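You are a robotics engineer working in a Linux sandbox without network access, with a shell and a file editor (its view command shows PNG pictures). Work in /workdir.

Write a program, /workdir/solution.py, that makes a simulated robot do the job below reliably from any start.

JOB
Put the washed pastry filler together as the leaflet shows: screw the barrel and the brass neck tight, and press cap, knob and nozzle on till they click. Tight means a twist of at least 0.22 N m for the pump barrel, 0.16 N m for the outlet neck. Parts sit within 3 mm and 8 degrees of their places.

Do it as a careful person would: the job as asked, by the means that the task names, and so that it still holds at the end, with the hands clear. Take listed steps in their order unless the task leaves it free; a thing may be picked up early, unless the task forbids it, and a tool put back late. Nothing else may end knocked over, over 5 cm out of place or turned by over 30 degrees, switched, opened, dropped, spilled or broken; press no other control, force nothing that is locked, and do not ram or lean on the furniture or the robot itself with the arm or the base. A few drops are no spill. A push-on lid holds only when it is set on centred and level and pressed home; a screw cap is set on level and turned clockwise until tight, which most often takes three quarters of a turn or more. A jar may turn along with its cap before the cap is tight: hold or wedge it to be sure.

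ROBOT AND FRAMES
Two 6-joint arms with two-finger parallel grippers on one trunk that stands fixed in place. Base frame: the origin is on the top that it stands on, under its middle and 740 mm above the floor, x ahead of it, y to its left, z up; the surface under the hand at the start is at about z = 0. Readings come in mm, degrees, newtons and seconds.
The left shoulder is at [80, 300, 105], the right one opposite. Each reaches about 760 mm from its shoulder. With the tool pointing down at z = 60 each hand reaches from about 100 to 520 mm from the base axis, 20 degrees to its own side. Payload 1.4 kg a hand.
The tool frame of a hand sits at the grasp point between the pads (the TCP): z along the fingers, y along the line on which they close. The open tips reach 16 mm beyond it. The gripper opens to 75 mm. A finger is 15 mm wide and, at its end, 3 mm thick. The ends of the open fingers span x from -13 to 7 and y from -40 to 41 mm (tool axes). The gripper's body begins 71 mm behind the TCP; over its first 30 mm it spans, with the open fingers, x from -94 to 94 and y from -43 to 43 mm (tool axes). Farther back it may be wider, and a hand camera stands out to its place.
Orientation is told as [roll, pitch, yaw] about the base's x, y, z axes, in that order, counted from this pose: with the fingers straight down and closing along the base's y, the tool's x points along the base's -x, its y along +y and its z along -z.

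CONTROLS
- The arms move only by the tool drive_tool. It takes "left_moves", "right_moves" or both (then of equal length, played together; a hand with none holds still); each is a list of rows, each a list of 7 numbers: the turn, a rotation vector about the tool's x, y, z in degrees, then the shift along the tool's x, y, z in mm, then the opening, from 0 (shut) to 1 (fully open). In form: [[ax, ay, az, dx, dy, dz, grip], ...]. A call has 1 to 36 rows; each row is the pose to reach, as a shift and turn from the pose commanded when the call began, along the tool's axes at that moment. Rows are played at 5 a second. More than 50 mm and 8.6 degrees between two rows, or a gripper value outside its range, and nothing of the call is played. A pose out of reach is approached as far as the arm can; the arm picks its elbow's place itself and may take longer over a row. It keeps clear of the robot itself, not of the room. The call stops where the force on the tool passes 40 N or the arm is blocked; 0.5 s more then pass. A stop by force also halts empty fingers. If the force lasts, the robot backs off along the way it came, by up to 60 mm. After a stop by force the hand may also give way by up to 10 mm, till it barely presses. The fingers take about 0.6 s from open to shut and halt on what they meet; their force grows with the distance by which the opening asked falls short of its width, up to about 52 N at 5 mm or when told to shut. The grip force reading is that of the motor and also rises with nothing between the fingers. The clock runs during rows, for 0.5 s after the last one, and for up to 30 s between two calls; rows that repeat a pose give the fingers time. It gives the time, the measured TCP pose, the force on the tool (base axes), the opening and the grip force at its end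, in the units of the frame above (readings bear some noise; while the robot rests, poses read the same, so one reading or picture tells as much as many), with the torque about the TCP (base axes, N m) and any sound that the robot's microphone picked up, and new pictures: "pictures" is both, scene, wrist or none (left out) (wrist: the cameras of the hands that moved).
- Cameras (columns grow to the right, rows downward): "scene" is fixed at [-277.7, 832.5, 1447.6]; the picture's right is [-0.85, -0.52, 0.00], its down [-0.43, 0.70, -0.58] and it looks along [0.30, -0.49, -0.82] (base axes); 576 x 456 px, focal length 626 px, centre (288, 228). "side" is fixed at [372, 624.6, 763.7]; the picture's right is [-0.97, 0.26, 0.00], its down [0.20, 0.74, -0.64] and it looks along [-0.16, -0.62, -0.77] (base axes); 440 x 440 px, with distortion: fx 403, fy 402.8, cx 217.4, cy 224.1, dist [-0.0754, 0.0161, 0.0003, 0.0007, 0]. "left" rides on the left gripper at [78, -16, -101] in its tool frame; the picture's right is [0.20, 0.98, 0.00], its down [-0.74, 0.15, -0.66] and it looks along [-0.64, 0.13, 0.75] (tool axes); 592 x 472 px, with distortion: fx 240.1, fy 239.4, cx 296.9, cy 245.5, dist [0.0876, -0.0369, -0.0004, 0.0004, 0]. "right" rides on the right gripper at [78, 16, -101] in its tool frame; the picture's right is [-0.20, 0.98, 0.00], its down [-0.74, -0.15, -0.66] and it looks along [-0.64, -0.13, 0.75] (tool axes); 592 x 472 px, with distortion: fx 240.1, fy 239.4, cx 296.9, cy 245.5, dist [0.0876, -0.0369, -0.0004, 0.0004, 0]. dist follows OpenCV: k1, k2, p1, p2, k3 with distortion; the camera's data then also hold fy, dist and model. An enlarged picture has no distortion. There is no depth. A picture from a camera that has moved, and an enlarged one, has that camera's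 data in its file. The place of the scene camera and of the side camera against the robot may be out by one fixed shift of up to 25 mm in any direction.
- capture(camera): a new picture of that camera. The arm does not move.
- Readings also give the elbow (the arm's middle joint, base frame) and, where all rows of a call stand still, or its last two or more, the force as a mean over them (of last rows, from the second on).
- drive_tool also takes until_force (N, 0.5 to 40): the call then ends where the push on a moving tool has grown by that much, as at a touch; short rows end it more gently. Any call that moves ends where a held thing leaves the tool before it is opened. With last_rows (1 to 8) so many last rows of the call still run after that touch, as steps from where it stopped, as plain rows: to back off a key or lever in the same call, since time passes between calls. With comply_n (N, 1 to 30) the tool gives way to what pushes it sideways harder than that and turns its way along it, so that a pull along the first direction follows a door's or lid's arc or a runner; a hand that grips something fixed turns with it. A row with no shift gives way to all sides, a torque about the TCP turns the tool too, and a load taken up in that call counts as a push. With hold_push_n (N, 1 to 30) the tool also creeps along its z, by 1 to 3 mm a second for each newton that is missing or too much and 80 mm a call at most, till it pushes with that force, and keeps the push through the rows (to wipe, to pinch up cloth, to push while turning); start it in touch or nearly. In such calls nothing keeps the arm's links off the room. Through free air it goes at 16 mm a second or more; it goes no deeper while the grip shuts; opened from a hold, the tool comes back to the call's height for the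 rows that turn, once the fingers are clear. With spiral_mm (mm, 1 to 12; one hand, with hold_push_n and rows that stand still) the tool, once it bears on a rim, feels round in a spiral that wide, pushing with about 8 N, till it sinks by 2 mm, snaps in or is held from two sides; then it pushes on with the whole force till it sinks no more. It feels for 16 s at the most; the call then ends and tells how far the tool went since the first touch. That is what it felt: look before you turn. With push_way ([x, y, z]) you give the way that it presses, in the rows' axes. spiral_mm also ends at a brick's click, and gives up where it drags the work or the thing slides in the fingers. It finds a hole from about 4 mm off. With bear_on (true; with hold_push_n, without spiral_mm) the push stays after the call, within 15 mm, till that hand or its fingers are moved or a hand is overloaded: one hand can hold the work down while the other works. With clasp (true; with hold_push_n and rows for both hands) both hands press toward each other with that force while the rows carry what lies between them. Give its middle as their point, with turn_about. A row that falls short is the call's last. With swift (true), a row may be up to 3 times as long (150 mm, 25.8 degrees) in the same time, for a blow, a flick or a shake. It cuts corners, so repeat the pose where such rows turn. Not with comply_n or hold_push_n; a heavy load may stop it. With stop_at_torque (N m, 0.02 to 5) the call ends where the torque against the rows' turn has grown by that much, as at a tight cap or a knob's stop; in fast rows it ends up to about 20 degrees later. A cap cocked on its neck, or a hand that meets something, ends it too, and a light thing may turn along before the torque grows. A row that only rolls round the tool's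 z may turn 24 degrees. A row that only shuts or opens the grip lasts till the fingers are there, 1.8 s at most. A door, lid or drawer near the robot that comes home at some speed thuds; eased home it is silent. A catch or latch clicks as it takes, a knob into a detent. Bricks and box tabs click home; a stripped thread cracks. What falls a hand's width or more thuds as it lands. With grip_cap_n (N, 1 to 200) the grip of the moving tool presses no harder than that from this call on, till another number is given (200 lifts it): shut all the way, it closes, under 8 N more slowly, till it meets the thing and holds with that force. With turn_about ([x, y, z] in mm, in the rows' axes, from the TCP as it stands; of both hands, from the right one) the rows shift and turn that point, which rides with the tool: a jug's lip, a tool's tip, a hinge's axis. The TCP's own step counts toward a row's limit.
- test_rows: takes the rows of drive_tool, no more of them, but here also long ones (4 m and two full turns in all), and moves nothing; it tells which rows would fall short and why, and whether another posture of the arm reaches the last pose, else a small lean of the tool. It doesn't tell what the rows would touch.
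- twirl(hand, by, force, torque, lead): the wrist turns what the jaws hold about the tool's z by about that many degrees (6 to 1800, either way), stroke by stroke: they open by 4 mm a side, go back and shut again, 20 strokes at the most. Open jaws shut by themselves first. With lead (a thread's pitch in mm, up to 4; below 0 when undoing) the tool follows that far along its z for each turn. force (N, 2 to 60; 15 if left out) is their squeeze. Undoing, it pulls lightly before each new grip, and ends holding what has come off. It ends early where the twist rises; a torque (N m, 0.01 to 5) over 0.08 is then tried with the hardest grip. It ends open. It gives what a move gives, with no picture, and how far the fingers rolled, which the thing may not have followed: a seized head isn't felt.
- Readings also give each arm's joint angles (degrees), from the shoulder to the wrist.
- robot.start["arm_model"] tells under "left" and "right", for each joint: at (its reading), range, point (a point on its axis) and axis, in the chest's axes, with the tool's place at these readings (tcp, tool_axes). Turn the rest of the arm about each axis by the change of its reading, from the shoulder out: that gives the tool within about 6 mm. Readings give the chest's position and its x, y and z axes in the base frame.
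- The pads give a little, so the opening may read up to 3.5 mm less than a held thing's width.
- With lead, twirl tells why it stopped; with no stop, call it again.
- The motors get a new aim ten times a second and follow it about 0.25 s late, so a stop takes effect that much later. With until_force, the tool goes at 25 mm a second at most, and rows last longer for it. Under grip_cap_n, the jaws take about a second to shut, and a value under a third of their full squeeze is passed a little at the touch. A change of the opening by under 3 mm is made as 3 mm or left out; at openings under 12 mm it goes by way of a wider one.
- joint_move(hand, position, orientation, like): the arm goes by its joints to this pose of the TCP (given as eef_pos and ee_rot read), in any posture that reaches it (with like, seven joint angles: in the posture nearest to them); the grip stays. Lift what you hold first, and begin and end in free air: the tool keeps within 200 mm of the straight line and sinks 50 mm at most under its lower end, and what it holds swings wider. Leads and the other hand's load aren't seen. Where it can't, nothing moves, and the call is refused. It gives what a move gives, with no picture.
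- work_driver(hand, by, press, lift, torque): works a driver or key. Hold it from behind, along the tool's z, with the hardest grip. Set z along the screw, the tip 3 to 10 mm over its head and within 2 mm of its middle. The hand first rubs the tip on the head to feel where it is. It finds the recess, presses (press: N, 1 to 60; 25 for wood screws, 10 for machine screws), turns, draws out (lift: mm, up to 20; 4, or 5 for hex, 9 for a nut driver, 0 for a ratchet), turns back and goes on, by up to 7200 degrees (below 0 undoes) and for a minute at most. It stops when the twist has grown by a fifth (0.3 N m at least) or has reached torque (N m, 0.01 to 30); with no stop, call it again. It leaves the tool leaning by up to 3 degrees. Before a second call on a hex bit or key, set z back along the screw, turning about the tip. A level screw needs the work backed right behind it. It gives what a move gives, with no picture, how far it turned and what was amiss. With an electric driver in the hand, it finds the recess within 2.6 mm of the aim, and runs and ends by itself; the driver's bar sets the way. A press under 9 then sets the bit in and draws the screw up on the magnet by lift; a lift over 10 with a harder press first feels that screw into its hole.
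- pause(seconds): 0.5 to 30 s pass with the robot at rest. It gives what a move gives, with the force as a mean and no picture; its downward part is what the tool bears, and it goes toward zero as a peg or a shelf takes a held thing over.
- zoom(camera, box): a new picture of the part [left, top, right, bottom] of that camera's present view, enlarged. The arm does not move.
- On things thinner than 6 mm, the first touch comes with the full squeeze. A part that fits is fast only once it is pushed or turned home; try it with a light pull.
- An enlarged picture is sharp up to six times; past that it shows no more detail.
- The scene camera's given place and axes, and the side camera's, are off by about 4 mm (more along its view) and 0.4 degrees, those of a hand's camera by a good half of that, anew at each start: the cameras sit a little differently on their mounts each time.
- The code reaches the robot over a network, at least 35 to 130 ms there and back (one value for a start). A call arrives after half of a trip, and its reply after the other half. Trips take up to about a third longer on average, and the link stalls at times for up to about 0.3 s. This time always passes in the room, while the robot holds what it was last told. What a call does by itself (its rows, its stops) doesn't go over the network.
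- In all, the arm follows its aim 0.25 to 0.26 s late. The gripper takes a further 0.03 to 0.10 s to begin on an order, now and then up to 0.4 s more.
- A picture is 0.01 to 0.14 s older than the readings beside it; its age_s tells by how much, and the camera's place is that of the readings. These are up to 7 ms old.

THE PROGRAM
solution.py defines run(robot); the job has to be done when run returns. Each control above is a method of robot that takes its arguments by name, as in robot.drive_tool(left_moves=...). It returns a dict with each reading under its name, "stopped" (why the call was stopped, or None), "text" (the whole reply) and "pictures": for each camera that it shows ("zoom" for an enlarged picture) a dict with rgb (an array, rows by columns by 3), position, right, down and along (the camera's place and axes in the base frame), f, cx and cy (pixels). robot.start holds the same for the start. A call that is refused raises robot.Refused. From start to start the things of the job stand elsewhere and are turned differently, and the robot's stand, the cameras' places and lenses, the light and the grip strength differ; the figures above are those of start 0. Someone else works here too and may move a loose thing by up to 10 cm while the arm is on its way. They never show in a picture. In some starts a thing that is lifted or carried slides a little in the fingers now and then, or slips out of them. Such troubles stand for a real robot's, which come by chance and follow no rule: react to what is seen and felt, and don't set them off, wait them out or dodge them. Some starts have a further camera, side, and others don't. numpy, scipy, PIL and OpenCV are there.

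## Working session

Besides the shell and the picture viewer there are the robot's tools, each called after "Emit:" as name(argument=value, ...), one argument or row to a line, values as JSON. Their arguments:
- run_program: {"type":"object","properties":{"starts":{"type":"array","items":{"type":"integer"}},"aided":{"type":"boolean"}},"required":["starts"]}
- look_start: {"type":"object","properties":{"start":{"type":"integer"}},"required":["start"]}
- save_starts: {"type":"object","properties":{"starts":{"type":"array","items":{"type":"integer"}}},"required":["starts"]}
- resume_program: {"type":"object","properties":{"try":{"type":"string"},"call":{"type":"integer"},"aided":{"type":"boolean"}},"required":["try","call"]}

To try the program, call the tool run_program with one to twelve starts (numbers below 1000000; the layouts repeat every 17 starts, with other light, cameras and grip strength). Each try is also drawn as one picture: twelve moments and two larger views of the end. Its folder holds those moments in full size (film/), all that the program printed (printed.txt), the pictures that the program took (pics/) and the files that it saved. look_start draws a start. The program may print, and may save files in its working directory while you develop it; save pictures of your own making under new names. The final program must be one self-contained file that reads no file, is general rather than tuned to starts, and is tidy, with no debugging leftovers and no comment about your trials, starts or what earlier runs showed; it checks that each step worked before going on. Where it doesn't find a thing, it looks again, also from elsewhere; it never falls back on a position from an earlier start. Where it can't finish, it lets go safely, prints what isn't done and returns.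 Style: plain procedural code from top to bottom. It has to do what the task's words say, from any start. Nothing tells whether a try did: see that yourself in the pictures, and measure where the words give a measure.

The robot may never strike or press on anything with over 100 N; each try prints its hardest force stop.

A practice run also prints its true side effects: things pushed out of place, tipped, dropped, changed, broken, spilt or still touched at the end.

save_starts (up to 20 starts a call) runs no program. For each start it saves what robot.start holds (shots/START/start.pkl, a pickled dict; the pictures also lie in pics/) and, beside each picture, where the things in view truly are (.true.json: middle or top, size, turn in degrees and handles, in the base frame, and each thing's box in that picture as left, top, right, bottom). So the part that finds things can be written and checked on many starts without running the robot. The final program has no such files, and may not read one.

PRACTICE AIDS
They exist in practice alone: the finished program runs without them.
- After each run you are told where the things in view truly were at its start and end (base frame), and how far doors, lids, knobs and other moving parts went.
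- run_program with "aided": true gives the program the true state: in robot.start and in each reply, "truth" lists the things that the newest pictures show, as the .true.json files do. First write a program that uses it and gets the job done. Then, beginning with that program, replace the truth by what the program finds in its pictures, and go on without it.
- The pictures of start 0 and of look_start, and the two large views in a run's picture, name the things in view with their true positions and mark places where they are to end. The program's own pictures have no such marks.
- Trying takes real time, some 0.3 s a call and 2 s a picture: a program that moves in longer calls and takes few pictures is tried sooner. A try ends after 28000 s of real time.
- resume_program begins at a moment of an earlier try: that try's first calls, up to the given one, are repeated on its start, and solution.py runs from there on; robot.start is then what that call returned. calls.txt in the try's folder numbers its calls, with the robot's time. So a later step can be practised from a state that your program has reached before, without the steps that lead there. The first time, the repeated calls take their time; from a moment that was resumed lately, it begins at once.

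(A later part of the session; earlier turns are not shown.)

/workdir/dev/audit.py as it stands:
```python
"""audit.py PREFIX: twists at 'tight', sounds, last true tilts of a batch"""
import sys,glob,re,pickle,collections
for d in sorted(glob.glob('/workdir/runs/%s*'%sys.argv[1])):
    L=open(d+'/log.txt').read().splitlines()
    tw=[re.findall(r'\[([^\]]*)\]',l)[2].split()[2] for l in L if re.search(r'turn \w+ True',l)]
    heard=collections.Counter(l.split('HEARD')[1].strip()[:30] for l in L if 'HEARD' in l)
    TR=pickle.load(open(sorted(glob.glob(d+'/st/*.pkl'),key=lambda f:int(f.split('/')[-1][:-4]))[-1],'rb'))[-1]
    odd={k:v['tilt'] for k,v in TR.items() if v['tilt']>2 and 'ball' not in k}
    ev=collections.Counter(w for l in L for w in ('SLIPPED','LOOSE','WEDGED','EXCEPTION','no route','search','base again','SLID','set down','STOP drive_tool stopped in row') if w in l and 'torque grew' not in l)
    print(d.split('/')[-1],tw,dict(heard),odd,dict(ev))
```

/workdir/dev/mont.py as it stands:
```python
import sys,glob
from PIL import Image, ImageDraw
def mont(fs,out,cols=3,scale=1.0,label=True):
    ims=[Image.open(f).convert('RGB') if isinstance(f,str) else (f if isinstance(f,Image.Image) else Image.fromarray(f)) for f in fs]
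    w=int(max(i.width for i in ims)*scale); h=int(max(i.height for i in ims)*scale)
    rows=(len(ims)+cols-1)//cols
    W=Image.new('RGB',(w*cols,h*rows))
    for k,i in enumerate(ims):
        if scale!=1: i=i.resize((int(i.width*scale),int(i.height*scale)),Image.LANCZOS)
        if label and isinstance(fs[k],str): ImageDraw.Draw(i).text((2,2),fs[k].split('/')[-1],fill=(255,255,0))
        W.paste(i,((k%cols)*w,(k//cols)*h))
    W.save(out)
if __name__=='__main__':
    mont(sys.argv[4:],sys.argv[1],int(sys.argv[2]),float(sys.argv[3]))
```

```bash
cd /workdir && cp /tmp/final3.py solution.py; python3 dev/audit.py 045; for s in 138 146; do echo == $s; grep -v "^\[[0-9|]*\]    reach" runs/045_start$s/log.txt | awk '/CP .* nozzle/{p=1} /DONE nozzle/{p=0} p' | cut -c1-170 | head -75; done
```

```text
045_start138 ['0.62', '0.66'] {'snap': 3} {} {'set down': 6}
045_start146 ['0.74', '0.81'] {'snap': 3} {} {'set down': 2}
== 138
[708|1681] == CP 708 nozzle 
[712|1689] inspect nozzle [450.6 -396.7 23.9] [-6.6  4.6 -0.2] tilt 101/101
[712|1697] plan nozzle right lean -114 G [-9.6 0.0 6.6] first 24.44 last inf onward 54.17 48
[715|1705]   see nozzle (0.77 1 0.43 [0.25 0.39 0.08 -0.17 0.76 0.00]) 1 [-6.9  4.5  0.5] tilt 101/101
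[719|1708]   see nozzle (0.70 1 0.51 [-0.12 0.17 -0.17 -0.18 -0.00 0.00]) 1 [-7.   4.3  0.6] tilt 101/101
[726|1713]   close nozzle [-0.16 -0.17 0.29 0.07 0.27 0.17]
[727|1714]   gap 21.80 23.00
[729|1718]   slid? [0.62 0.46 0.09 0.08 0.08 0.51 0.34 0.14 0.35]
[729|1718]   see nozzle (0.63 0.83 0.45 [-1.2 -0.3 0.3 0.4 1.3 -0.0]) 1 [-7.6  5.6 -0.5] tilt 102/102
[729|1718]   set down [170.9 -60.9 15.2] 0 54.32
[732|1732]   base? 0.43
[732|1733]   slid? [0.62 0.60 0.11 0.07 0.08 0.50 0.29 0.15 0.37]
[732|1733]   see nozzle (0.62 0.83 0.01 [-0.01 -0.04 0.02 -0.06 -0.03 -0.00]) 1 [ 7.4 -4.6 -4.7] tilt 101/101
[738|1741] == CP 738 nozzle 
[742|1746]   base? 0.52
[742|1747] inspect nozzle [190.0 -80.0 10.0] [ 4.3 -3.7 -5.2] tilt 102/101
[742|1756] plan nozzle left lean -114 G [-9.6 0.0 6.6] first 11.85 last inf onward 50.87 48
[746|1767]   see nozzle (0.09 1 7.60 [-0.2 5.3 -0.6 -0.9 -0.5 0.4]) 0 [ 4.3 -3.7 -1.2] tilt 102/101
[746|1767]   see nozzle (0.56 1 2.32 [-4.3 5.3 1.9 -0.5 -0.8 0.2]) 0 [ 3.9 -3.4 -1. ] tilt 101/101
[750|1771]   see nozzle (0.48 1 0.98 [-0.60 -0.11 0.18 0.12 -0.24 -0.05]) 1 [ 4.  -2.   0.5] tilt 101/101
[756|1775]   close nozzle [0.71 0.27 0.14 -0.02 -0.04 0.26]
[757|1776]   gap 20.60 23.00
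[759|1779]   see nozzle (0.67 0.77 0.14 [-0.46 -0.15 -0.48 -0.24 -0.21 0.02]) 1 [ 2.4 -1.7  0.3] tilt 101/101
[759|1779]   set down [130.0 127.0 15.2] 0 50.98
[761|1785]   slid? [0.44 0.44 0.03 0.03 0.04 0.41 0.22 0.08 0.20]
[761|1785]   see nozzle (0.44 0.77 0.03 [0.05 0.02 0.09 -0.05 0.08 0.00]) 1 [-0.7 -0.3 -0. ] tilt 101/101
[768|1796] == CP 768 nozzle 
[772|1803] inspect nozzle [130.0 100.0 10.0] [-0.1  0.9  0.5] tilt 101/101
[772|1804] plan nozzle right lean 58 G [8.8 0.0 18.7] first 12.09 last 12.91 onward 12.91 0
[776|1815]   see nozzle (0.56 1 2.71 [-0.7 -1.6 1.9 -0.2 0.6 -0.0]) 1 [ 1.4 -0.   1.1] tilt 102/101
[782|1820]   see nozzle (0.35 1 0.89 [-0.20 -0.29 0.20 0.02 -0.47 -0.02]) 1 [ 1.7 -0.1  1.4] tilt 101/101
[786|1824]   close nozzle [-0.30 0.53 -0.64 -0.29 0.14 0.24]
[787|1825]   gap 20.60 23.00
[789|1829]   slid? [0.31 0.31 0.05 0.03 0.02 0.16 0.28 0.13 0.19]
[789|1829]   see nozzle (0.31 0.72 0.20 [-0.50 -0.10 -0.36 -0.13 -0.43 0.08]) 1 [ 1.9 -1.   1.5] tilt 102/102
[793|1851]   slid? [0.62 0.59 0.27 0.19 0.07 0.32 0.47 0.23 0.16]
[793|1851]   see nozzle (0.62 0.72 0.02 [0.04 0.01 0.01 0.08 -0.03 -0.01]) 1 [-4.3  1.4  0.7] tilt 1/1
[793|1851]   over seat [-0.34 -0.72 -0.41 -0.51 -0.24 -0.18]
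[795|1855]   slid? [0.55 0.53 0.26 0.21 0.12 0.21 0.46 0.11 0.14]
[795|1855]   see nozzle (0.55 0.72 0.14 [-0.02 0.06 -0.30 -0.04 0.11 0.03]) 1 [-4.1  1.   0.6] tilt 0/1
[795|1856]   over seat [0.1 0.1 -1.5 -0.2 -0.1 -0.4]
[798|1860] == CP 798 nozzle held 153
[800|1865]   slid? [0.54 0.50 0.40 0.21 0.08 0.18 0.47 0.10 0.14]
[800|1865]   see nozzle (0.55 0.72 0.03 [0.03 0.05 -0.12 0.03 0.06 0.01]) 1 [-4.4  0.4  0.7] tilt 2/2
[800|1865]   depth 0.34 [-0.5 -0.5 5.0] [-0.21 -0.21 0.21 -0.12 -0.32 -0.09]
[802|1868]   slid? [0.57 0.54 0.27 0.14 0.09 0.23 0.47 0.10 0.16]
[802|1868]   see nozzle (0.58 0.72 0.04 [-0.01 0.04 -0.12 -0.01 0.04 0.01]) 1 [-4.6  0.3  0.6] tilt 2/2
[802|1868]   depth 0.44 [-2.9 1.4 6.0] [-0.16 -0.20 0.11 -0.05 -0.47 -0.06]
[804|1879]   slid? [0.55 0.53 0.23 0.13 0.12 0.23 0.47 0.14 0.09]
[804|1879]   see nozzle (0.55 0.72 0.00 [0.01 0.01 0.02 0.02 -0.00 -0.00]) 1 [-3.5  0.5  0.6] tilt 2/2
[804|1879]   depth 0.53 [-0.1 -1.6 5.3] [-0.13 -0.11 0.14 -0.02 -0.18 -0.04]
[808|1887]   slid? [0.58 0.56 0.25 0.17 0.15 0.23 0.43 0.11 0.15]
[808|1887]   see nozzle (0.58 0.72 0.00 [0.01 0.01 -0.01 0.01 -0.03 0.00]) 1 [-4.8  0.3 -0.1] tilt 0/0
[808|1887]   over seat [-0.06 -0.20 0.77 0.05 0.06 -0.09]
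[812|1894] == CP 812 nozzle held 153
[814|1899]   slid? [0.60 0.58 0.29 0.16 0.13 0.26 0.48 0.15 0.12]
[814|1899]   see nozzle (0.60 0.72 0.00 [-0.02 -0.01 -0.04 -0.00 0.05 0.00]) 1 [-4.3  0.4  0.2] tilt 3/3
[814|1899]   depth 0.83 [-3.4 -0.4 5.1] [-0.21 -0.12 0.06 0.06 -0.24 -0.06]
[816|1904]   slid? [0.58 0.56 0.24 0.17 0.11 0.39 0.44 0.16 0.11]
[816|1904]   see nozzle (0.58 0.72 0.00 [0.02 0.01 -0.03 0.00 -0.01 0.00]) 1 [-4.7  0.4  0.3] tilt 2/3
[816|1904]   depth 0.76 [0.8 0.0 5.3] [-0.11 -0.14 0.01 -0.06 -0.41 0.07]
[818|1919]   slid? [0.55 0.52 0.25 0.18 0.08 0.21 0.48 0.13 0.12]
[818|1919]   see nozzle (0.54 0.72 0.00 [0.01 -0.00 0.05 0.01 -0.03 -0.00]) 1 [-3.4  0.1 -0.3] tilt 2/2
[818|1919]   depth 2.40 [-0.3 0.9 4.4] [0.16 0.01 0.04 0.04 -0.18 -0.04]
[819|1922]   down 78.88 [0.0 -0.7 5.7]
[820|1924]   press 10 [1.1 -0.2 9.4] [-0.3 3.1 1.4]
[821|1926] HEARD snap
[821|1926]   press 18 [1.1 1.7 11.4] [-0.2 2.9 -3.4]
[826|1935]   see nozzle (0.45 1 0.38 [0.11 0.09 -0.20 -0.11 0.23 0.01]) 2 [-0.5  0.8  3.9] tilt 1/1
[826|1935]   true 76.29 [ 344 -170  100] yaw -76 tilt 1 (72.00 128.00)
[826|1935] == CP 826 nozzle 
[826|1935] stroke right 10.00 105 [1.4 -2.5 26.7]
[829|1943]   see nozzle (0.31 1 1.07 [-0.33 -0.07 -0.15 0.17 -0.08 -0.00]) 2 [-0.3  0.8  3.8] tilt 1/1
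[832|1946]   see nozzle (0.26 1 0.63 [-0.22 0.11 0.04 0.30 0.10 -0.01]) 2 [-0.3  0.8  3.8] tilt 1/1
[834|1948] == CP 834 nozzle fast
== 146
[621|1448] == CP 621 nozzle 
[626|1461] inspect nozzle [431.5 -26.9 8.7] [ 0.5  0.8 -0.7] tilt 100/101
[626|1469] plan nozzle right lean 66 G [9.6 0.0 17.4] first 13.92 last inf onward 47.05 48
[629|1478]   see nozzle (0.45 0.98 0.68 [1.4 0.1 0.5 0.3 -1.7 0.0]) 1 [0.7 0.5 0.6] tilt 98/101
[636|1484]   see nozzle (0.31 0.97 0.36 [-0.19 0.20 0.01 0.34 -0.02 -0.01]) 1 [0.7 0.4 0.7] tilt 98/101
[638|1487]   close nozzle [1.3 0.0 0.5 -0.0 0.3 -0.1]
[639|1488]   gap 20.70 23.00
[641|1492]   slid? [0.57 0.58 0.16 0.12 0.08 0.20 0.27 0.10 0.17]
[641|1492]   see nozzle (0.57 0.69 0.62 [-1.1 -0.1 -1.1 -0.6 2.4 0.0]) 0 [-0.4  1.3  0.2] tilt 101/101
[641|1493]   set down [170.0 127.0 15.2] 0 48.71
[644|1513]   slid? [0.22 0.22 0.05 0.03 0.02 0.09 0.13 0.03 0.05]
[644|1513]   see nozzle (0.22 0.69 0.08 [-0.08 0.08 -0.14 0.02 0.21 0.02]) 2 [-0.4 -1.   0.2] tilt 102/101
[644|1513]   see nozzle (0.23 0.68 0.03 [-0.01 0.17 -0.34 0.08 0.36 0.03]) 2 [-0.4 -1.   0.2] tilt 102/101
[651|1528] == CP 651 nozzle 
[654|1536]   base? 0.51
[656|1539]   base? 0.40
[656|1540] inspect nozzle [170.0 100.0 10.0] [-1.6 -5.2 -2.4] tilt 101/101
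[656|1541] plan nozzle right lean 58 G [8.8 0.0 18.7] first 17.08 last 13.18 onward 13.18 0
[660|1551]   see nozzle (0.32 1 11.44 [0.9 4.4 1.9 0.2 0.0 0.1]) 1 [-0.1 -1.7  0.4] tilt 101/101
[666|1556]   see nozzle (0.26 1 1.71 [-0.16 0.50 -0.06 -0.01 -0.23 0.01]) 2 [-0.  -1.6  0.2] tilt 101/101
[666|1556]   see nozzle (0.26 1 0.09 [-0.13 0.52 -0.18 -0.02 -0.16 0.08]) 2 [-0.  -1.6  0.2] tilt 101/101
[667|1558] == CP 667 nozzle 
[672|1568]   base? 0.40
[672|1569] inspect nozzle [169.9 99.5 9.1] [-0.9 -1.7  1.5] tilt 100/101
[672|1575] plan nozzle right lean 58 G [8.8 0.0 18.7] first 31.96 last 13.18 onward 13.18 8
[676|1589]   see nozzle (0.30 1 2.43 [0.9 0.6 2.0 0.4 -1.4 0.0]) 1 [ 0.6 -1.3  0.9] tilt 99/101
[681|1594]   see nozzle (0.24 1 1.61 [-0.50 0.30 0.11 0.09 -0.21 -0.01]) 2 [ 0.7 -1.4  0.9] tilt 99/101
[681|1594]   see nozzle (0.24 1 0.22 [-0.65 0.26 0.34 0.01 -0.30 0.05]) 2 [ 0.7 -1.4  0.9] tilt 99/101
[682|1595] == CP 682 nozzle 
[685|1604]   base? 0.34
[687|1608]   base? 0.77
[687|1609] inspect nozzle [170.1 99.0 9.8] [-0.5  0.6  0.9] tilt 101/101
[687|1617] plan nozzle right lean 58 G [8.8 0.0 18.7] first 57.18 last 13.18 onward 13.18 48
[691|1632]   see nozzle (0.63 1 2.47 [0.5 -1.7 0.5 0.5 0.3 -0.0]) 2 [-0.2 -1.   0.3] tilt 101/101
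[694|1636]   see nozzle (0.49 1 0.19 [0.08 0.17 0.01 -0.05 -0.09 0.01]) 2 [-0.2 -0.9  0.2] tilt 101/101
[702|1643]   close nozzle [-0.19 0.04 0.55 -0.08 -0.19 -0.03]
[703|1645]   gap 20.70 23.00
[705|1648]   slid? [0.45 0.46 0.07 0.02 0.02 0.23 0.35 0.17 0.27]
[705|1648]   see nozzle (0.45 0.69 1.26 [-0.3 0.5 -1.9 1.1 -0.2 0.1]) 2 [-0.9 -0.2  0.6] tilt 100/100
[708|1663]   see nozzle (0.78 0.70 0.04 [0.06 0.04 0.14 0.07 -0.14 0.01]) 1 [-0.5 -0.1 -0.5] tilt 1/1
[708|1664]   over seat [-1.7 -0.8 -0.5 0.3 -0.5 -0.4]
[711|1670]   see nozzle (0.73 0.69 0.04 [-0.02 0.02 -0.16 0.02 0.10 0.00]) 1 [-0.4  0.1  0. ] tilt 0/1
[711|1670]   over seat [-0.5 0.3 -2.1 0.0 0.3 0.0]
[715|1677] == CP 715 nozzle held 207
[717|1682]   see nozzle (0.71 0.69 0.03 [0.03 0.01 -0.12 -0.03 0.03 0.00]) 1 [-0.9  1.1 -0.5] tilt 1/1
[717|1682]   depth 2.61 [-0.2 0.0 3.5] [-0.08 -0.01 -0.08 0.14 -0.25 0.01]
[718|1685]   down 78.81 [-1.7 -0.3 4.0]
[719|1687]   press 10 [1.1 0.6 7.4] [-0.78 0.17 0.66]
[720|1690]   press 18 [0.3 -0.8 10.8] [-1.9 0.2 -1.5]
[721|1692] HEARD snap
[721|1692]   press 25 [2.2 0.9 12.7] [-2.1 0.2 -5.1]
[727|1704]   see nozzle (0.62 1 0.03 [-0.01 -0.02 -0.00 -0.09 -0.02 -0.00]) 4 [0.3 0.2 0. ] tilt 1/1
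[727|1704]   true 72.46 [345  31 100] yaw 95 tilt 1 (72.00 128.00)
```

```bash
cd /workdir && ls runs/045_start138/ov | awk '{n=$0+0; if(n>=790&&n<=830) print}' | tr '\n' ' '; grep -n "^def look" -A42 src/d_see.py src/g_survey.py | cut -d- -f3- | head -120; grep -n "def still_there\|def seen" -A22 src/g_survey.py src/d_see.py | cut -d- -f3-
```

```text
793_nozzle.jpg 795_nozzle.jpg 800_nozzle.jpg 802_nozzle.jpg 804_nozzle.jpg 808_nozzle.jpg 814_nozzle.jpg 816_nozzle.jpg 818_nozzle.jpg 826_nozzle.jpg 829_nozzle.jpg src/g_survey.py:29:def look(w, arm, target, half):
    """An enlarged picture, by which the arm takes its bearings on the base, the boards and the fitted parts."""
    pic = enlarged(w, arm, target, half)
    base, doubt = follow(w, pic, w.base), w.P.copy()
    if base.in_view and not base.good:
        allow_bending(w, arm, 0.6)
        base = follow(w, pic, w.base, 0.42)
        log('  base?', base.match)  #DEV
        w.P = w.P if base.good else doubt
    w.base_missed = 0 if base.good else w.base_missed + (base.in_view and base.match < 0.17)
    marks = [thing for thing in placed(w) if thing.name in BOARDS or thing.fitted]
    pic.marks = base.good + sum(follow(w, pic, thing).good for thing in marks)
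    return pic


def first_glance(w, aside):
    """The rough pose of the base, or None, and the places of the boards, from pictures taken high over the table."""
    pics, boards = [], []
    for arm, side in zip(w.arms.values(), (1, -1)):
        if not parked(arm):
            drive(w, arm, [arm.q - [0, 15, 0, 0, 0, 0]])
        for swing, gap in ((-45, 24), (-10, 50), (25, 75)):
            drive(w, arm, [np.array([side * (swing + aside), -22, 102, 85 - aside / 2, 0, 0.0])], grip=gap)
            pics.append(picture(w, arm))
            follow_fingers(w, picture(w, arm, FINGER_BOX))
        drive(w, arm, [PARK[arm.name]])
    for score, T in guesses(w, w.things['pump board'], pics, [AHEAD], 700):
        if score > 0.3 and len(boards) < 2 and all(length(T[:3, 3] - other) > 220 for other in boards):
            boards.append(T[:3, 3])
    if w.base.T is not None:
        return w.base.T, boards
    centre, radius = (np.mean(boards, 0), 160) if len(boards) == 2 else (AHEAD, 600)
    bases = guesses(w, w.base, pics, [centre], radius)
    return bases[0][1] if bases else None, boards


def overlook(w, arm, near, avoid=()):
    """A picture of a place from high above it, in a list; an empty one if the arm can't get there."""
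    return [enlarged(w, arm, near, 190)] if go_and_see(w, arm, near, 320, floor=150, avoid=avoid) else []


def suppose(w, thing, pics, near):
    """How well the base or a board fits all the pictures near a point, and its pose in the last. Nothing is learnt."""

src/g_survey.py:214:def look_alikes(thing):
    """The pose of a thing, and those that are easily taken for it."""
    if thing.kind == 'cage':
        return [thing.T @ turn(2, spin) for spin in (0, 45, 90, 135)]
    if thing.kind in ('knob', 'cap', 'collar', 'neck'):
        return [thing.T, upside_down(thing.body, thing.T)]
    return [thing.T]


def examine(w, thing, likely=()):
    """Finds out from close by exactly how a loose thing lies, with likely poses in mind. Says whether it is there."""
    body, point = thing.body, middle_of(w, thing)
    poses = [thing.T, at_rest(w, body, point), *likely]
    pics = close_looks(w, point, 170 + body.size, 70 + body.size, (15, 45), thing.seen_from)
    thing.seen_from = ways_to(pics, point)
    if pics and find(w, thing, pics, [point], 30):
        poses += look_alikes(thing)
    if not best_of(w, thing, poses, pics, [3, 3, 3, 7, 7, 15], 0.35):
        log('inspect', thing.name, point, 0)  #DEV
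        for i, pic in enumerate(pics): snap(w, pic, thing.name + '_i%d' % i)  #DEV
        return False
    if thing.kind == 'barrel': log('ribs', ribs(pics, thing.T))  #DEV
    if thing.kind == 'barrel' and ribs(pics, thing.T) < 0:
        put(w, thing, upside_down(body, thing.T), [1.2, 1.2, 1.2, 3, 3, 6])
    log('inspect', thing.name, point, true_error(w, thing))  #DEV
    for i, pic in enumerate(pics): snap(w, pic, thing.name + '_i%d' % i)  #DEV
    # It can't reach into the ground or the wall.
    corners = carry(thing.T, body.skin)
    lowest = corners[corners[:, 2].argmin()]
    sunk = np.clip(ground_at(w, lowest) - lowest[2], 0, 4) * (thing.kind != 'ball')
    beyond = np.clip(-before_wall(w, corners).min(), 0, 6)
    thing.T = pose(at=sunk * UP - beyond * w.base.T[:3, 1]) @ thing.T
    return True


def locate(w, thing):
    """Finds out how a loose thing lies; searches in wider and wider rings if it is gone. Says whether it was found."""
    point = middle_of(w, w.base if thing.T is None else thing)
    if thing.T is not None and examine(w, thing):
        return True
    spots = table_spots(w)
    away = length((spots - point)[:, :2])
    for near, far in ((0, 170), (140, 400), (370, 2000), (0, 400)):
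src/d_see.py:226:def seen(w, pic, thing, least=0.27):
    """Says whether a picture shows a part about where it is believed to be, and learns from it if so."""
    found = follow(w, pic, thing, least)  #DEV
    log('  see', thing.name, (found.match, found.share, found.surprise, found.step), pic.marks, true_error(w, thing))  #DEV
    snap(w, pic, thing.name)  #DEV
    return found.good  #DEV
    return follow(w, pic, thing, least).good


def follow_fingers(w, pic):
    """Learns how the camera sits on the hand from the fingers in its picture."""
    for side in (0, 1):
        hand = own_hand(w, pic)
        body, T = hand.pop(side)
        slopes = np.zeros((6, len(w.x)))
        slopes[:, pic.arm.slots[MOUNT]] = -adjoint(inverse(T))
        doubt = slopes @ w.P @ slopes.T + about_middle(body, [0.2] * 3 + [0.5] * 3)
        found = fit(pic, body, 'dark', T, doubt, hand)
        if found.match > 0.4:
            learn(w, slopes, doubt, found)


# ---------------------------------------------------------------- finding things in pictures
```

```bash
cd /workdir && python3 dev/mont.py /tmp/m.png 3 0.9 runs/045_start138/ov/{793,795,808,818,826,829}_nozzle.jpg; sed -n 185,226p src/d_see.py
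```

```text
def expect(w, pic, thing, alone):
    """The pose of a thing in the camera's frame, how it hangs on the unknowns, and its covariance."""
    slopes = np.zeros((6, len(w.x)))
    slopes[:, thing.slots] = np.eye(6)
    T = place_of(w, thing)
    if not alone:
        pic.pose = camera_pose(w, pic.arm)
        slopes[:, pic.arm.slots] -= adjoint(inverse(T)) @ tool_slopes(w, pic.arm, camera=True)
        if thing.holder:
            slopes[:, thing.holder.slots] += adjoint(inverse(T)) @ tool_slopes(w, thing.holder)
        if thing.fitted:
            slopes[:, w.base.slots] += adjoint(inverse(thing.T))
    noise = about_middle(thing.body, [1.2 if alone else 0.2] * 3 + [12 / thing.body.size] * 3)
    return inverse(pic.pose) @ T, slopes, slopes @ w.P @ slopes.T + noise


def learn(w, slopes, doubt, found):
    """The Kalman update of the arms' unknowns and the things' poses from one fit."""
    link = w.P @ slopes.T
    w.x += link @ np.linalg.solve(doubt, found.step)
    w.P -= link @ np.linalg.solve(np.eye(6) + found.information @ doubt, found.information) @ link.T
    w.P = (w.P + w.P.T) / 2
    for thing in w.things.values():
        if thing.T is not None:
            thing.T = thing.T @ screw(w.x[thing.slots])
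        w.x[thing.slots] = 0


def follow(w, pic, thing, least=0.36, alone=False, start=None):
    """Fits a thing in a picture and, if it matches, learns from it: about the thing alone, or about the arms too."""
    T, slopes, doubt = expect(w, pic, thing, alone)
    found = fit(pic, thing.body, thing.colour, T, doubt, blockers_of(w, pic, thing), start)
    found.in_view = found.share > 0.35
    found.good = found.in_view and found.match > least and found.surprise < 40
    if found.good:
        learn(w, slopes, doubt, found)
        pic.pose = pic.pose if alone else camera_pose(w, pic.arm)
    return found


def seen(w, pic, thing, least=0.27):
```

View /tmp/m.png

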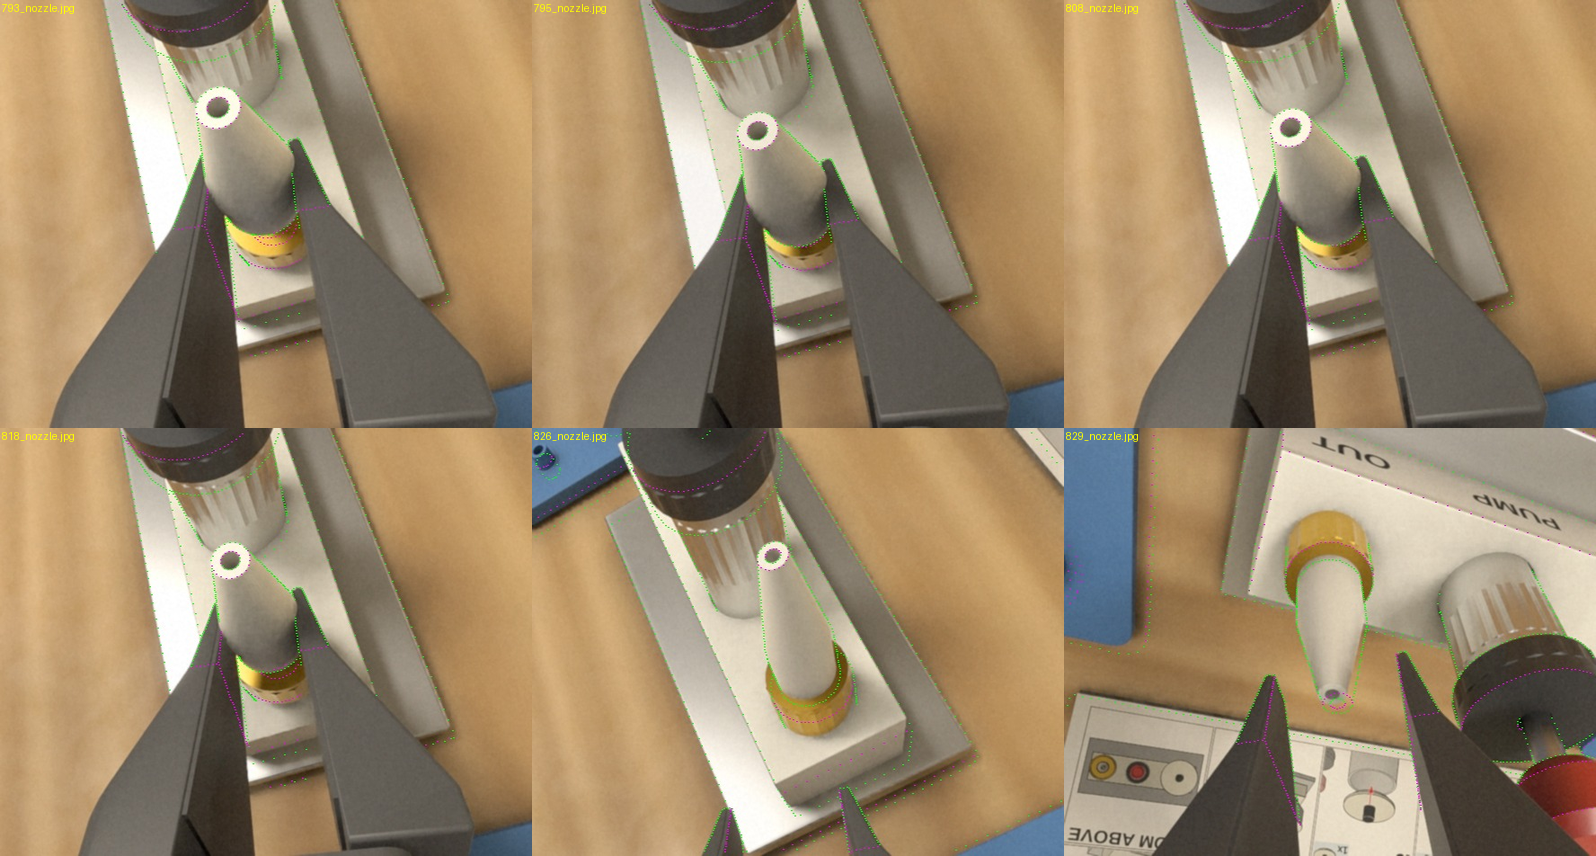

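```bash
cd /workdir && grep "see \|inspect\|base?\|DONE\|plan " runs/045_start138/log.txt | awk '{print}' | sed -E 's/\(([0-9.]+) ([0-9.]+) ([0-9.]+) \[[^]]*\]\)/(\1 \3)/' | cut -c1-110 | awk 'NR<=400' | grep -n "inspect\|plan\|base?" | cut -d: -f2- | head -70; cat dev/surv.py; sed -n 100,184p src/d_see.py
```

```text
[64|115]   base? 0.28
[66|117]   base? 0.70
[70|127]   base? 0.24
[81|182]   base? 0.37
[81|182] inspect ball [261.0 158.2 25.4] [-0.8  0.5  0.4] tilt 0/0
[81|183] plan ball left lean -10 G [-2.9 0.0 18.7] first 18.90 last 4.45 onward 4.45 0
[95|203]   base? 0.26
[116|241]   base? 0.36
[116|242] inspect ball 2 [260.0 107.1 28.3] [0.3 0.8 0.7] tilt 1/0
[116|243] plan ball 2 right lean -10 G [-2.9 0.0 18.7] first 22.08 last 4.37 onward 4.37 0
[155|311] inspect cage [146.0 271.4 8.8] [-0.8 -1.3 -1.5] tilt 99/98
[155|324] plan cage left lean 129 G [9.2 0.0 2.9] first 18.01 last inf onward 62.63 48
[180|386] inspect cage [190.0 340.0 10.9] [-0.2 -1.6 -0.7] tilt 100/98
[180|398] plan cage right lean 58 G [12.6 0.0 47.1] first 33.87 last 12.55 onward 12.55 8
[196|445] inspect cage [187.5 338.6 10.7] [-0.7 -1.  -1.7] tilt 101/98
[196|460] plan cage right lean 58 G [12.6 0.0 47.1] first 53.61 last 12.55 onward 12.55 48
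[212|514] inspect cage [188.9 339.4 10.9] [-1.6 -1.5  0.1] tilt 97/98
[212|515] plan cage left lean 58 G [12.6 0.0 41.1] first 25.33 last 15.30 onward 15.30 0
[253|610]   base? 0.40
[255|614] inspect gasket [320.9 117.3 21.3] [-0.7  0.3 -1. ] tilt 0/0
[255|615] plan gasket left lean 10 G [1.4 0.0 18.0] first 16.65 last 13.59 onward 13.59 0
[286|689] inspect barrel [457.7 -296.4 31.1] [-9.2  7.1 -0.8] tilt 90/90
[286|705] plan barrel right lean -114 G [-2.3 0.0 47.9] first 9.67 last inf onward 40.70 47
[314|775] inspect barrel [190.0 -80.0 20.1] [6.6 2.  0.4] tilt 89/90
[314|777] plan barrel right lean -58 G [-3.1 0.0 50.7] first 9.11 last 8.29 onward 8.29 0
[326|793]   base? 0.49
[329|804]   base? 0.60
[404|996] inspect neck [234.3 -216.8 14.5] [-0.6  0.8 -1.7] tilt 90/90
[404|997] plan neck right lean 58 G [8.8 0.0 29.7] first 15.58 last 13.94 onward 13.94 0
[537|1340] inspect piston [399.9 -180.1 16.0] [-3.6  1.9 -3.2] tilt 92/90
[537|1350] plan piston right lean 90 G [7.0 0.0 8.0] first 12.52 last inf onward 70.68 37
[540|1363]   base? 0.49
[561|1396] inspect piston [190.0 -160.0 10.4] [-0.1  1.9 -1.8] tilt 95/95
[561|1404] plan piston right lean -66 G [-10.5 0.0 68.6] first 13.55 last inf onward 39.92 5
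[564|1413]   base? 0.37
[569|1419]   base? 0.37
[577|1429]   base? 0.50
[591|1463] inspect piston [130.0 100.0 57.2] [ 0.7  0.  -0.1] tilt 0/0
[591|1466] plan piston right lean -30 G [-2.4 0.0 94.1] first 7.74 last 7.13 onward 7.13 0
[624|1535] inspect cap [196.1 -345.5 6.7] [-0.6  2.1  1.5] tilt 0/0
[624|1535] plan cap right lean -20 G [-4.7 0.0 18.0] first 14.47 last 5.59 onward 5.59 0
[641|1555]   base? 0.35
[669|1622]   base? 0.42
[671|1626] inspect knob [370.1 -315.9 26.8] [0.3 1.  0.7] tilt 0/0
[671|1626] plan knob right lean -20 G [-4.7 0.0 23.0] first 10.70 last 5.32 onward 5.32 0
[712|1689] inspect nozzle [450.6 -396.7 23.9] [-6.6  4.6 -0.2] tilt 101/101
[712|1697] plan nozzle right lean -114 G [-9.6 0.0 6.6] first 24.44 last inf onward 54.17 48
[732|1732]   base? 0.43
[742|1746]   base? 0.52
[742|1747] inspect nozzle [190.0 -80.0 10.0] [ 4.3 -3.7 -5.2] tilt 102/101
[742|1756] plan nozzle left lean -114 G [-9.6 0.0 6.6] first 11.85 last inf onward 50.87 48
[772|1803] inspect nozzle [130.0 100.0 10.0] [-0.1  0.9  0.5] tilt 101/101
[772|1804] plan nozzle right lean 58 G [8.8 0.0 18.7] first 12.09 last 12.91 onward 12.91 0
[848|1976] inspect collar [143.4 -452.1 4.4] [-2.7  0.5  0.5] tilt 0/0
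[848|1977] plan collar right lean 20 G [2.8 0.0 17.7] first 15.49 last 7.97 onward 7.97 0
[887|2052] inspect hopper [441.1 200.3 55.2] [ 0.9  0.7 -0.3] tilt 0/0
[887|2052] plan hopper left lean -30 G [-2.4 36.2 79.1] first 8.19 last 4.91 onward 4.91 0
[927|2135] inspect cover [334.1 221.9 24.4] [-0.6  0.9 -1.9] tilt 0/0
[927|2135] plan cover left lean -20 G [-4.7 0.0 31.0] first 11.86 last 4.45 onward 4.45 0
from lib import *
from mont import mont
import glob
def world_from(x,P,things,arms):
    w=Bag(base_missed=0,robot=None,arms=arms,things={},x=x,P=P)
    for i,name in enumerate(NAMES):
        kind=name.rstrip(' 2'); w.things[name]=Bag(name=name,kind=kind,body=SHAPES[kind],colour=LOOKS[kind][0],slots=np.arange(6)+72+6*i,T=things.get(name),holder=None,fitted=False,tried=[],not_at=[],seen_from=[],fast=False)
    w.base=w.things['base']; w.things['stand'].T=np.eye(4)
    n=72+6*len(NAMES); w.x=np.r_[x,np.zeros(n-len(x))]; w.P=np.pad(P,(0,n-len(P))); return w
def survey_of(d,name='survey'):
    x,P,things,arms,pics,TR=pickle.load(open(f'/workdir/runs/{d}/{name}.pkl','rb')); w=world_from(x,P,things,arms); TRUE.clear(); TRUE.update(TR)
    for p in pics:
        p.rgb=cv2.imdecode(p.png,1).astype(np.float32)/255; p.lab=cv2.cvtColor(p.rgb,cv2.COLOR_RGB2Lab); p.colour=None; p.rgb8=cv2.imdecode(p.png,1); l=np.log(p.rgb+.02); p.chroma=(l[...,::2]-l[...,1:2]-getattr(p,'cast',0)).astype(np.float16); p.arm=arms[p.arm]; p.q=p.q.copy()
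    w.pics=pics; return w
def state(d,n):
    x,P,things,arms,an,shot,TR=pickle.load(open(f'/workdir/runs/{d}/st/%03d.pkl'%n,'rb')); w=world_from(x,P,{k:v['T'] for k,v in things.items()},arms); TRUE.clear(); TRUE.update(TR)
    for k,v in things.items(): w.things[k].holder=arms.get(v['holder']); w.things[k].fitted=v['fitted']
    for a in arms.values(): a.load=w.things.get(a.load)
    shot=dict(shot,rgb=cv2.imdecode(shot['rgb'],1)); w.robot=Bag(capture=lambda camera:{'pictures':{camera:shot}})
    return w,picture(w,arms[an])
            hit[near] = hidden_by(body, carry(back, points[near]), back[:3, 3])
    return hit


def shows(pic, blockers, points):
    """Which points of the world a picture shows."""
    local = carry(inverse(pic.pose), points)
    return project(pic.lens, local)[1] & ~hidden(blockers, local)


def visible_edges(pic, body, T, blockers):
    """The edge points of a shape in a picture, and how a small step of the shape moves them outward."""
    eye = inverse(T)[:3, 3]
    scale = pic.lens.focal[0] / length(eye - body.middle)
    step = max(4 / scale, min(body.size / 25, 5))
    points, tangents, outward, contour = edges_of(body, eye, step)
    pixels, ok = project(pic.lens, carry(T, points))
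    ok[ok] = ~hidden(blockers, carry(T, points[ok] + 0.5 * outward[ok]))
    points, pixels = points[ok], pixels[ok]
    slopes = np.stack([project(pic.lens, carry(T, points + 0.01 * axis))[0] - pixels for axis in np.eye(3)], -1) * 100
    normals = unit(np.einsum('nij,nj->ni', slopes, tangents[ok]))[:, ::-1] * [-1, 1]
    pull = np.einsum('ni,nij->nj', normals, slopes)
    sign = np.where((pull * outward[ok]).sum(1) < 0, -1, 1)[:, None]
    return Bag(pixels=pixels, normals=normals * sign, slope=np.c_[pull, np.cross(points, pull) * np.pi / 180] * sign,
               contour=contour[ok],  #DEV
               weight=np.where(contour[ok], 1, 0.4), scale=scale, share=min(1, ok.sum() / min(len(ok), 500 / step)))


def edge_marks(pic, edges, reach, colour):
    """The offsets and strengths of the clearest edges along each normal that have the colour on their inner side."""
    offsets = np.arange(-reach - 3, reach + 4.0)
    spots = edges.pixels[:, None] + offsets[:, None] * edges.normals[:, None]
    aside = 1.5 * edges.normals[:, None, ::-1] * [-1, 1]
    values = (sample(pic.lab, spots - aside) + sample(pic.lab, spots) + sample(pic.lab, spots + aside)) / 3
    change = length(values[:, 3:-1] - values[:, 1:-3])
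    before, here, after = change[:, :-2], change[:, 1:-1], change[:, 2:]
    faint = 9 if colour in ('blue', 'steel') else 25
    strength = np.where((here >= before) & (here > after), here * here / (here * here + faint), 0)
    inside = sample(tint(pic, colour), spots[:, :-6] + 0.5 * edges.normals[:, None])
    strength *= np.maximum(0.25 + 0.75 * inside, 0.7 * (colour == 'steel'))
    places = offsets[3:-3] + 0.5 * (before - after) / np.minimum(before - 2 * here + after, -1e-6)
    best = np.argsort(-strength, axis=1)[:, :3 + reach // 10]
    return np.take_along_axis(places, best, 1), np.take_along_axis(strength, best, 1)


def fit(pic, body, colour, T, doubt, blockers, start=None):
    """Lays the edges of a shape that is expected at T, with the covariance doubt, on those of the picture.

    Returns the step from T, the information that the picture gives on it, and how well the edges match."""
    step = np.zeros(6) if start is None else unscrew(inverse(T) @ start)
    firmness, rng = np.linalg.inv(doubt), np.random.default_rng(0)
    for stage in (0, 1, 2) if start is None else (1, 2):
        edges = visible_edges(pic, body, T @ screw(step), blockers)
        if len(edges.pixels) < 12:
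            return Bag(step=step, match=0, share=0, surprise=0)
        J, fine = edges.slope, max(0.6, body.blur * edges.scale)
        spread = np.percentile(np.sqrt(((J @ doubt) * J).sum(1)), 85) if stage == 0 else 2.5 * fine / stage
        places, strength = edge_marks(pic, edges, int(np.clip(2.8 * spread + 2 * fine, 4, 70)), colour)
        moves = np.zeros((1, 6))
        if spread > 3 * fine:
            moves = np.r_[moves, rng.multivariate_normal(np.zeros(6), doubt, int(min(60, 4 * spread / fine)))]
        for blur in np.geomspace(max(fine, 0.45 * spread), fine, 12 if len(moves) > 1 else 5):
            likely = strength * np.exp(-0.5 * ((places - (moves @ J.T)[..., None]) / blur) ** 2)
            share = likely / (likely.sum(-1, keepdims=True) + 0.25) * edges.weight[:, None] / (6 * blur * blur)
            information = (J.T * share.sum(-1)[:, None]) @ J
            pull = (share * places).sum(-1) @ J - firmness @ step
            moves = np.linalg.solve(information + firmness, pull[..., None])[..., 0]
        misses = (places - (moves @ J.T)[..., None]) / (1.5 * fine)
        match = (strength * np.exp(-0.5 * misses ** 2)).max(-1) @ edges.weight
        best = np.argmax(match - (((moves + step) @ firmness) * (moves + step)).sum(1))
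        step = step + moves[best]
        if len(moves) == 1 and np.abs(J @ moves[0]).max() < 2 * fine:
            break
    return Bag(step=step, information=information[best], match=match[best] / edges.weight.sum(), share=edges.share,
               surprise=step @ firmness @ step)


def tool_slopes(w, arm, camera=False):
    """How the tool or the camera moves, in the world, with each unknown of its arm."""
    foot = foot_pose(w, arm)
    frames = chain(arm.q + joint_errors(w, arm, arm.q))
    joints = np.array([sign * adjoint(foot @ frame)[:, 3 + axis] for frame, (axis, sign) in zip(frames, JOINT_AXES)]).T
    mount = camera * adjoint(camera_pose(w, arm))
    return np.c_[joints, adjoint(foot), mount, joints * weight_torques(arm.q), joints, joints]
```

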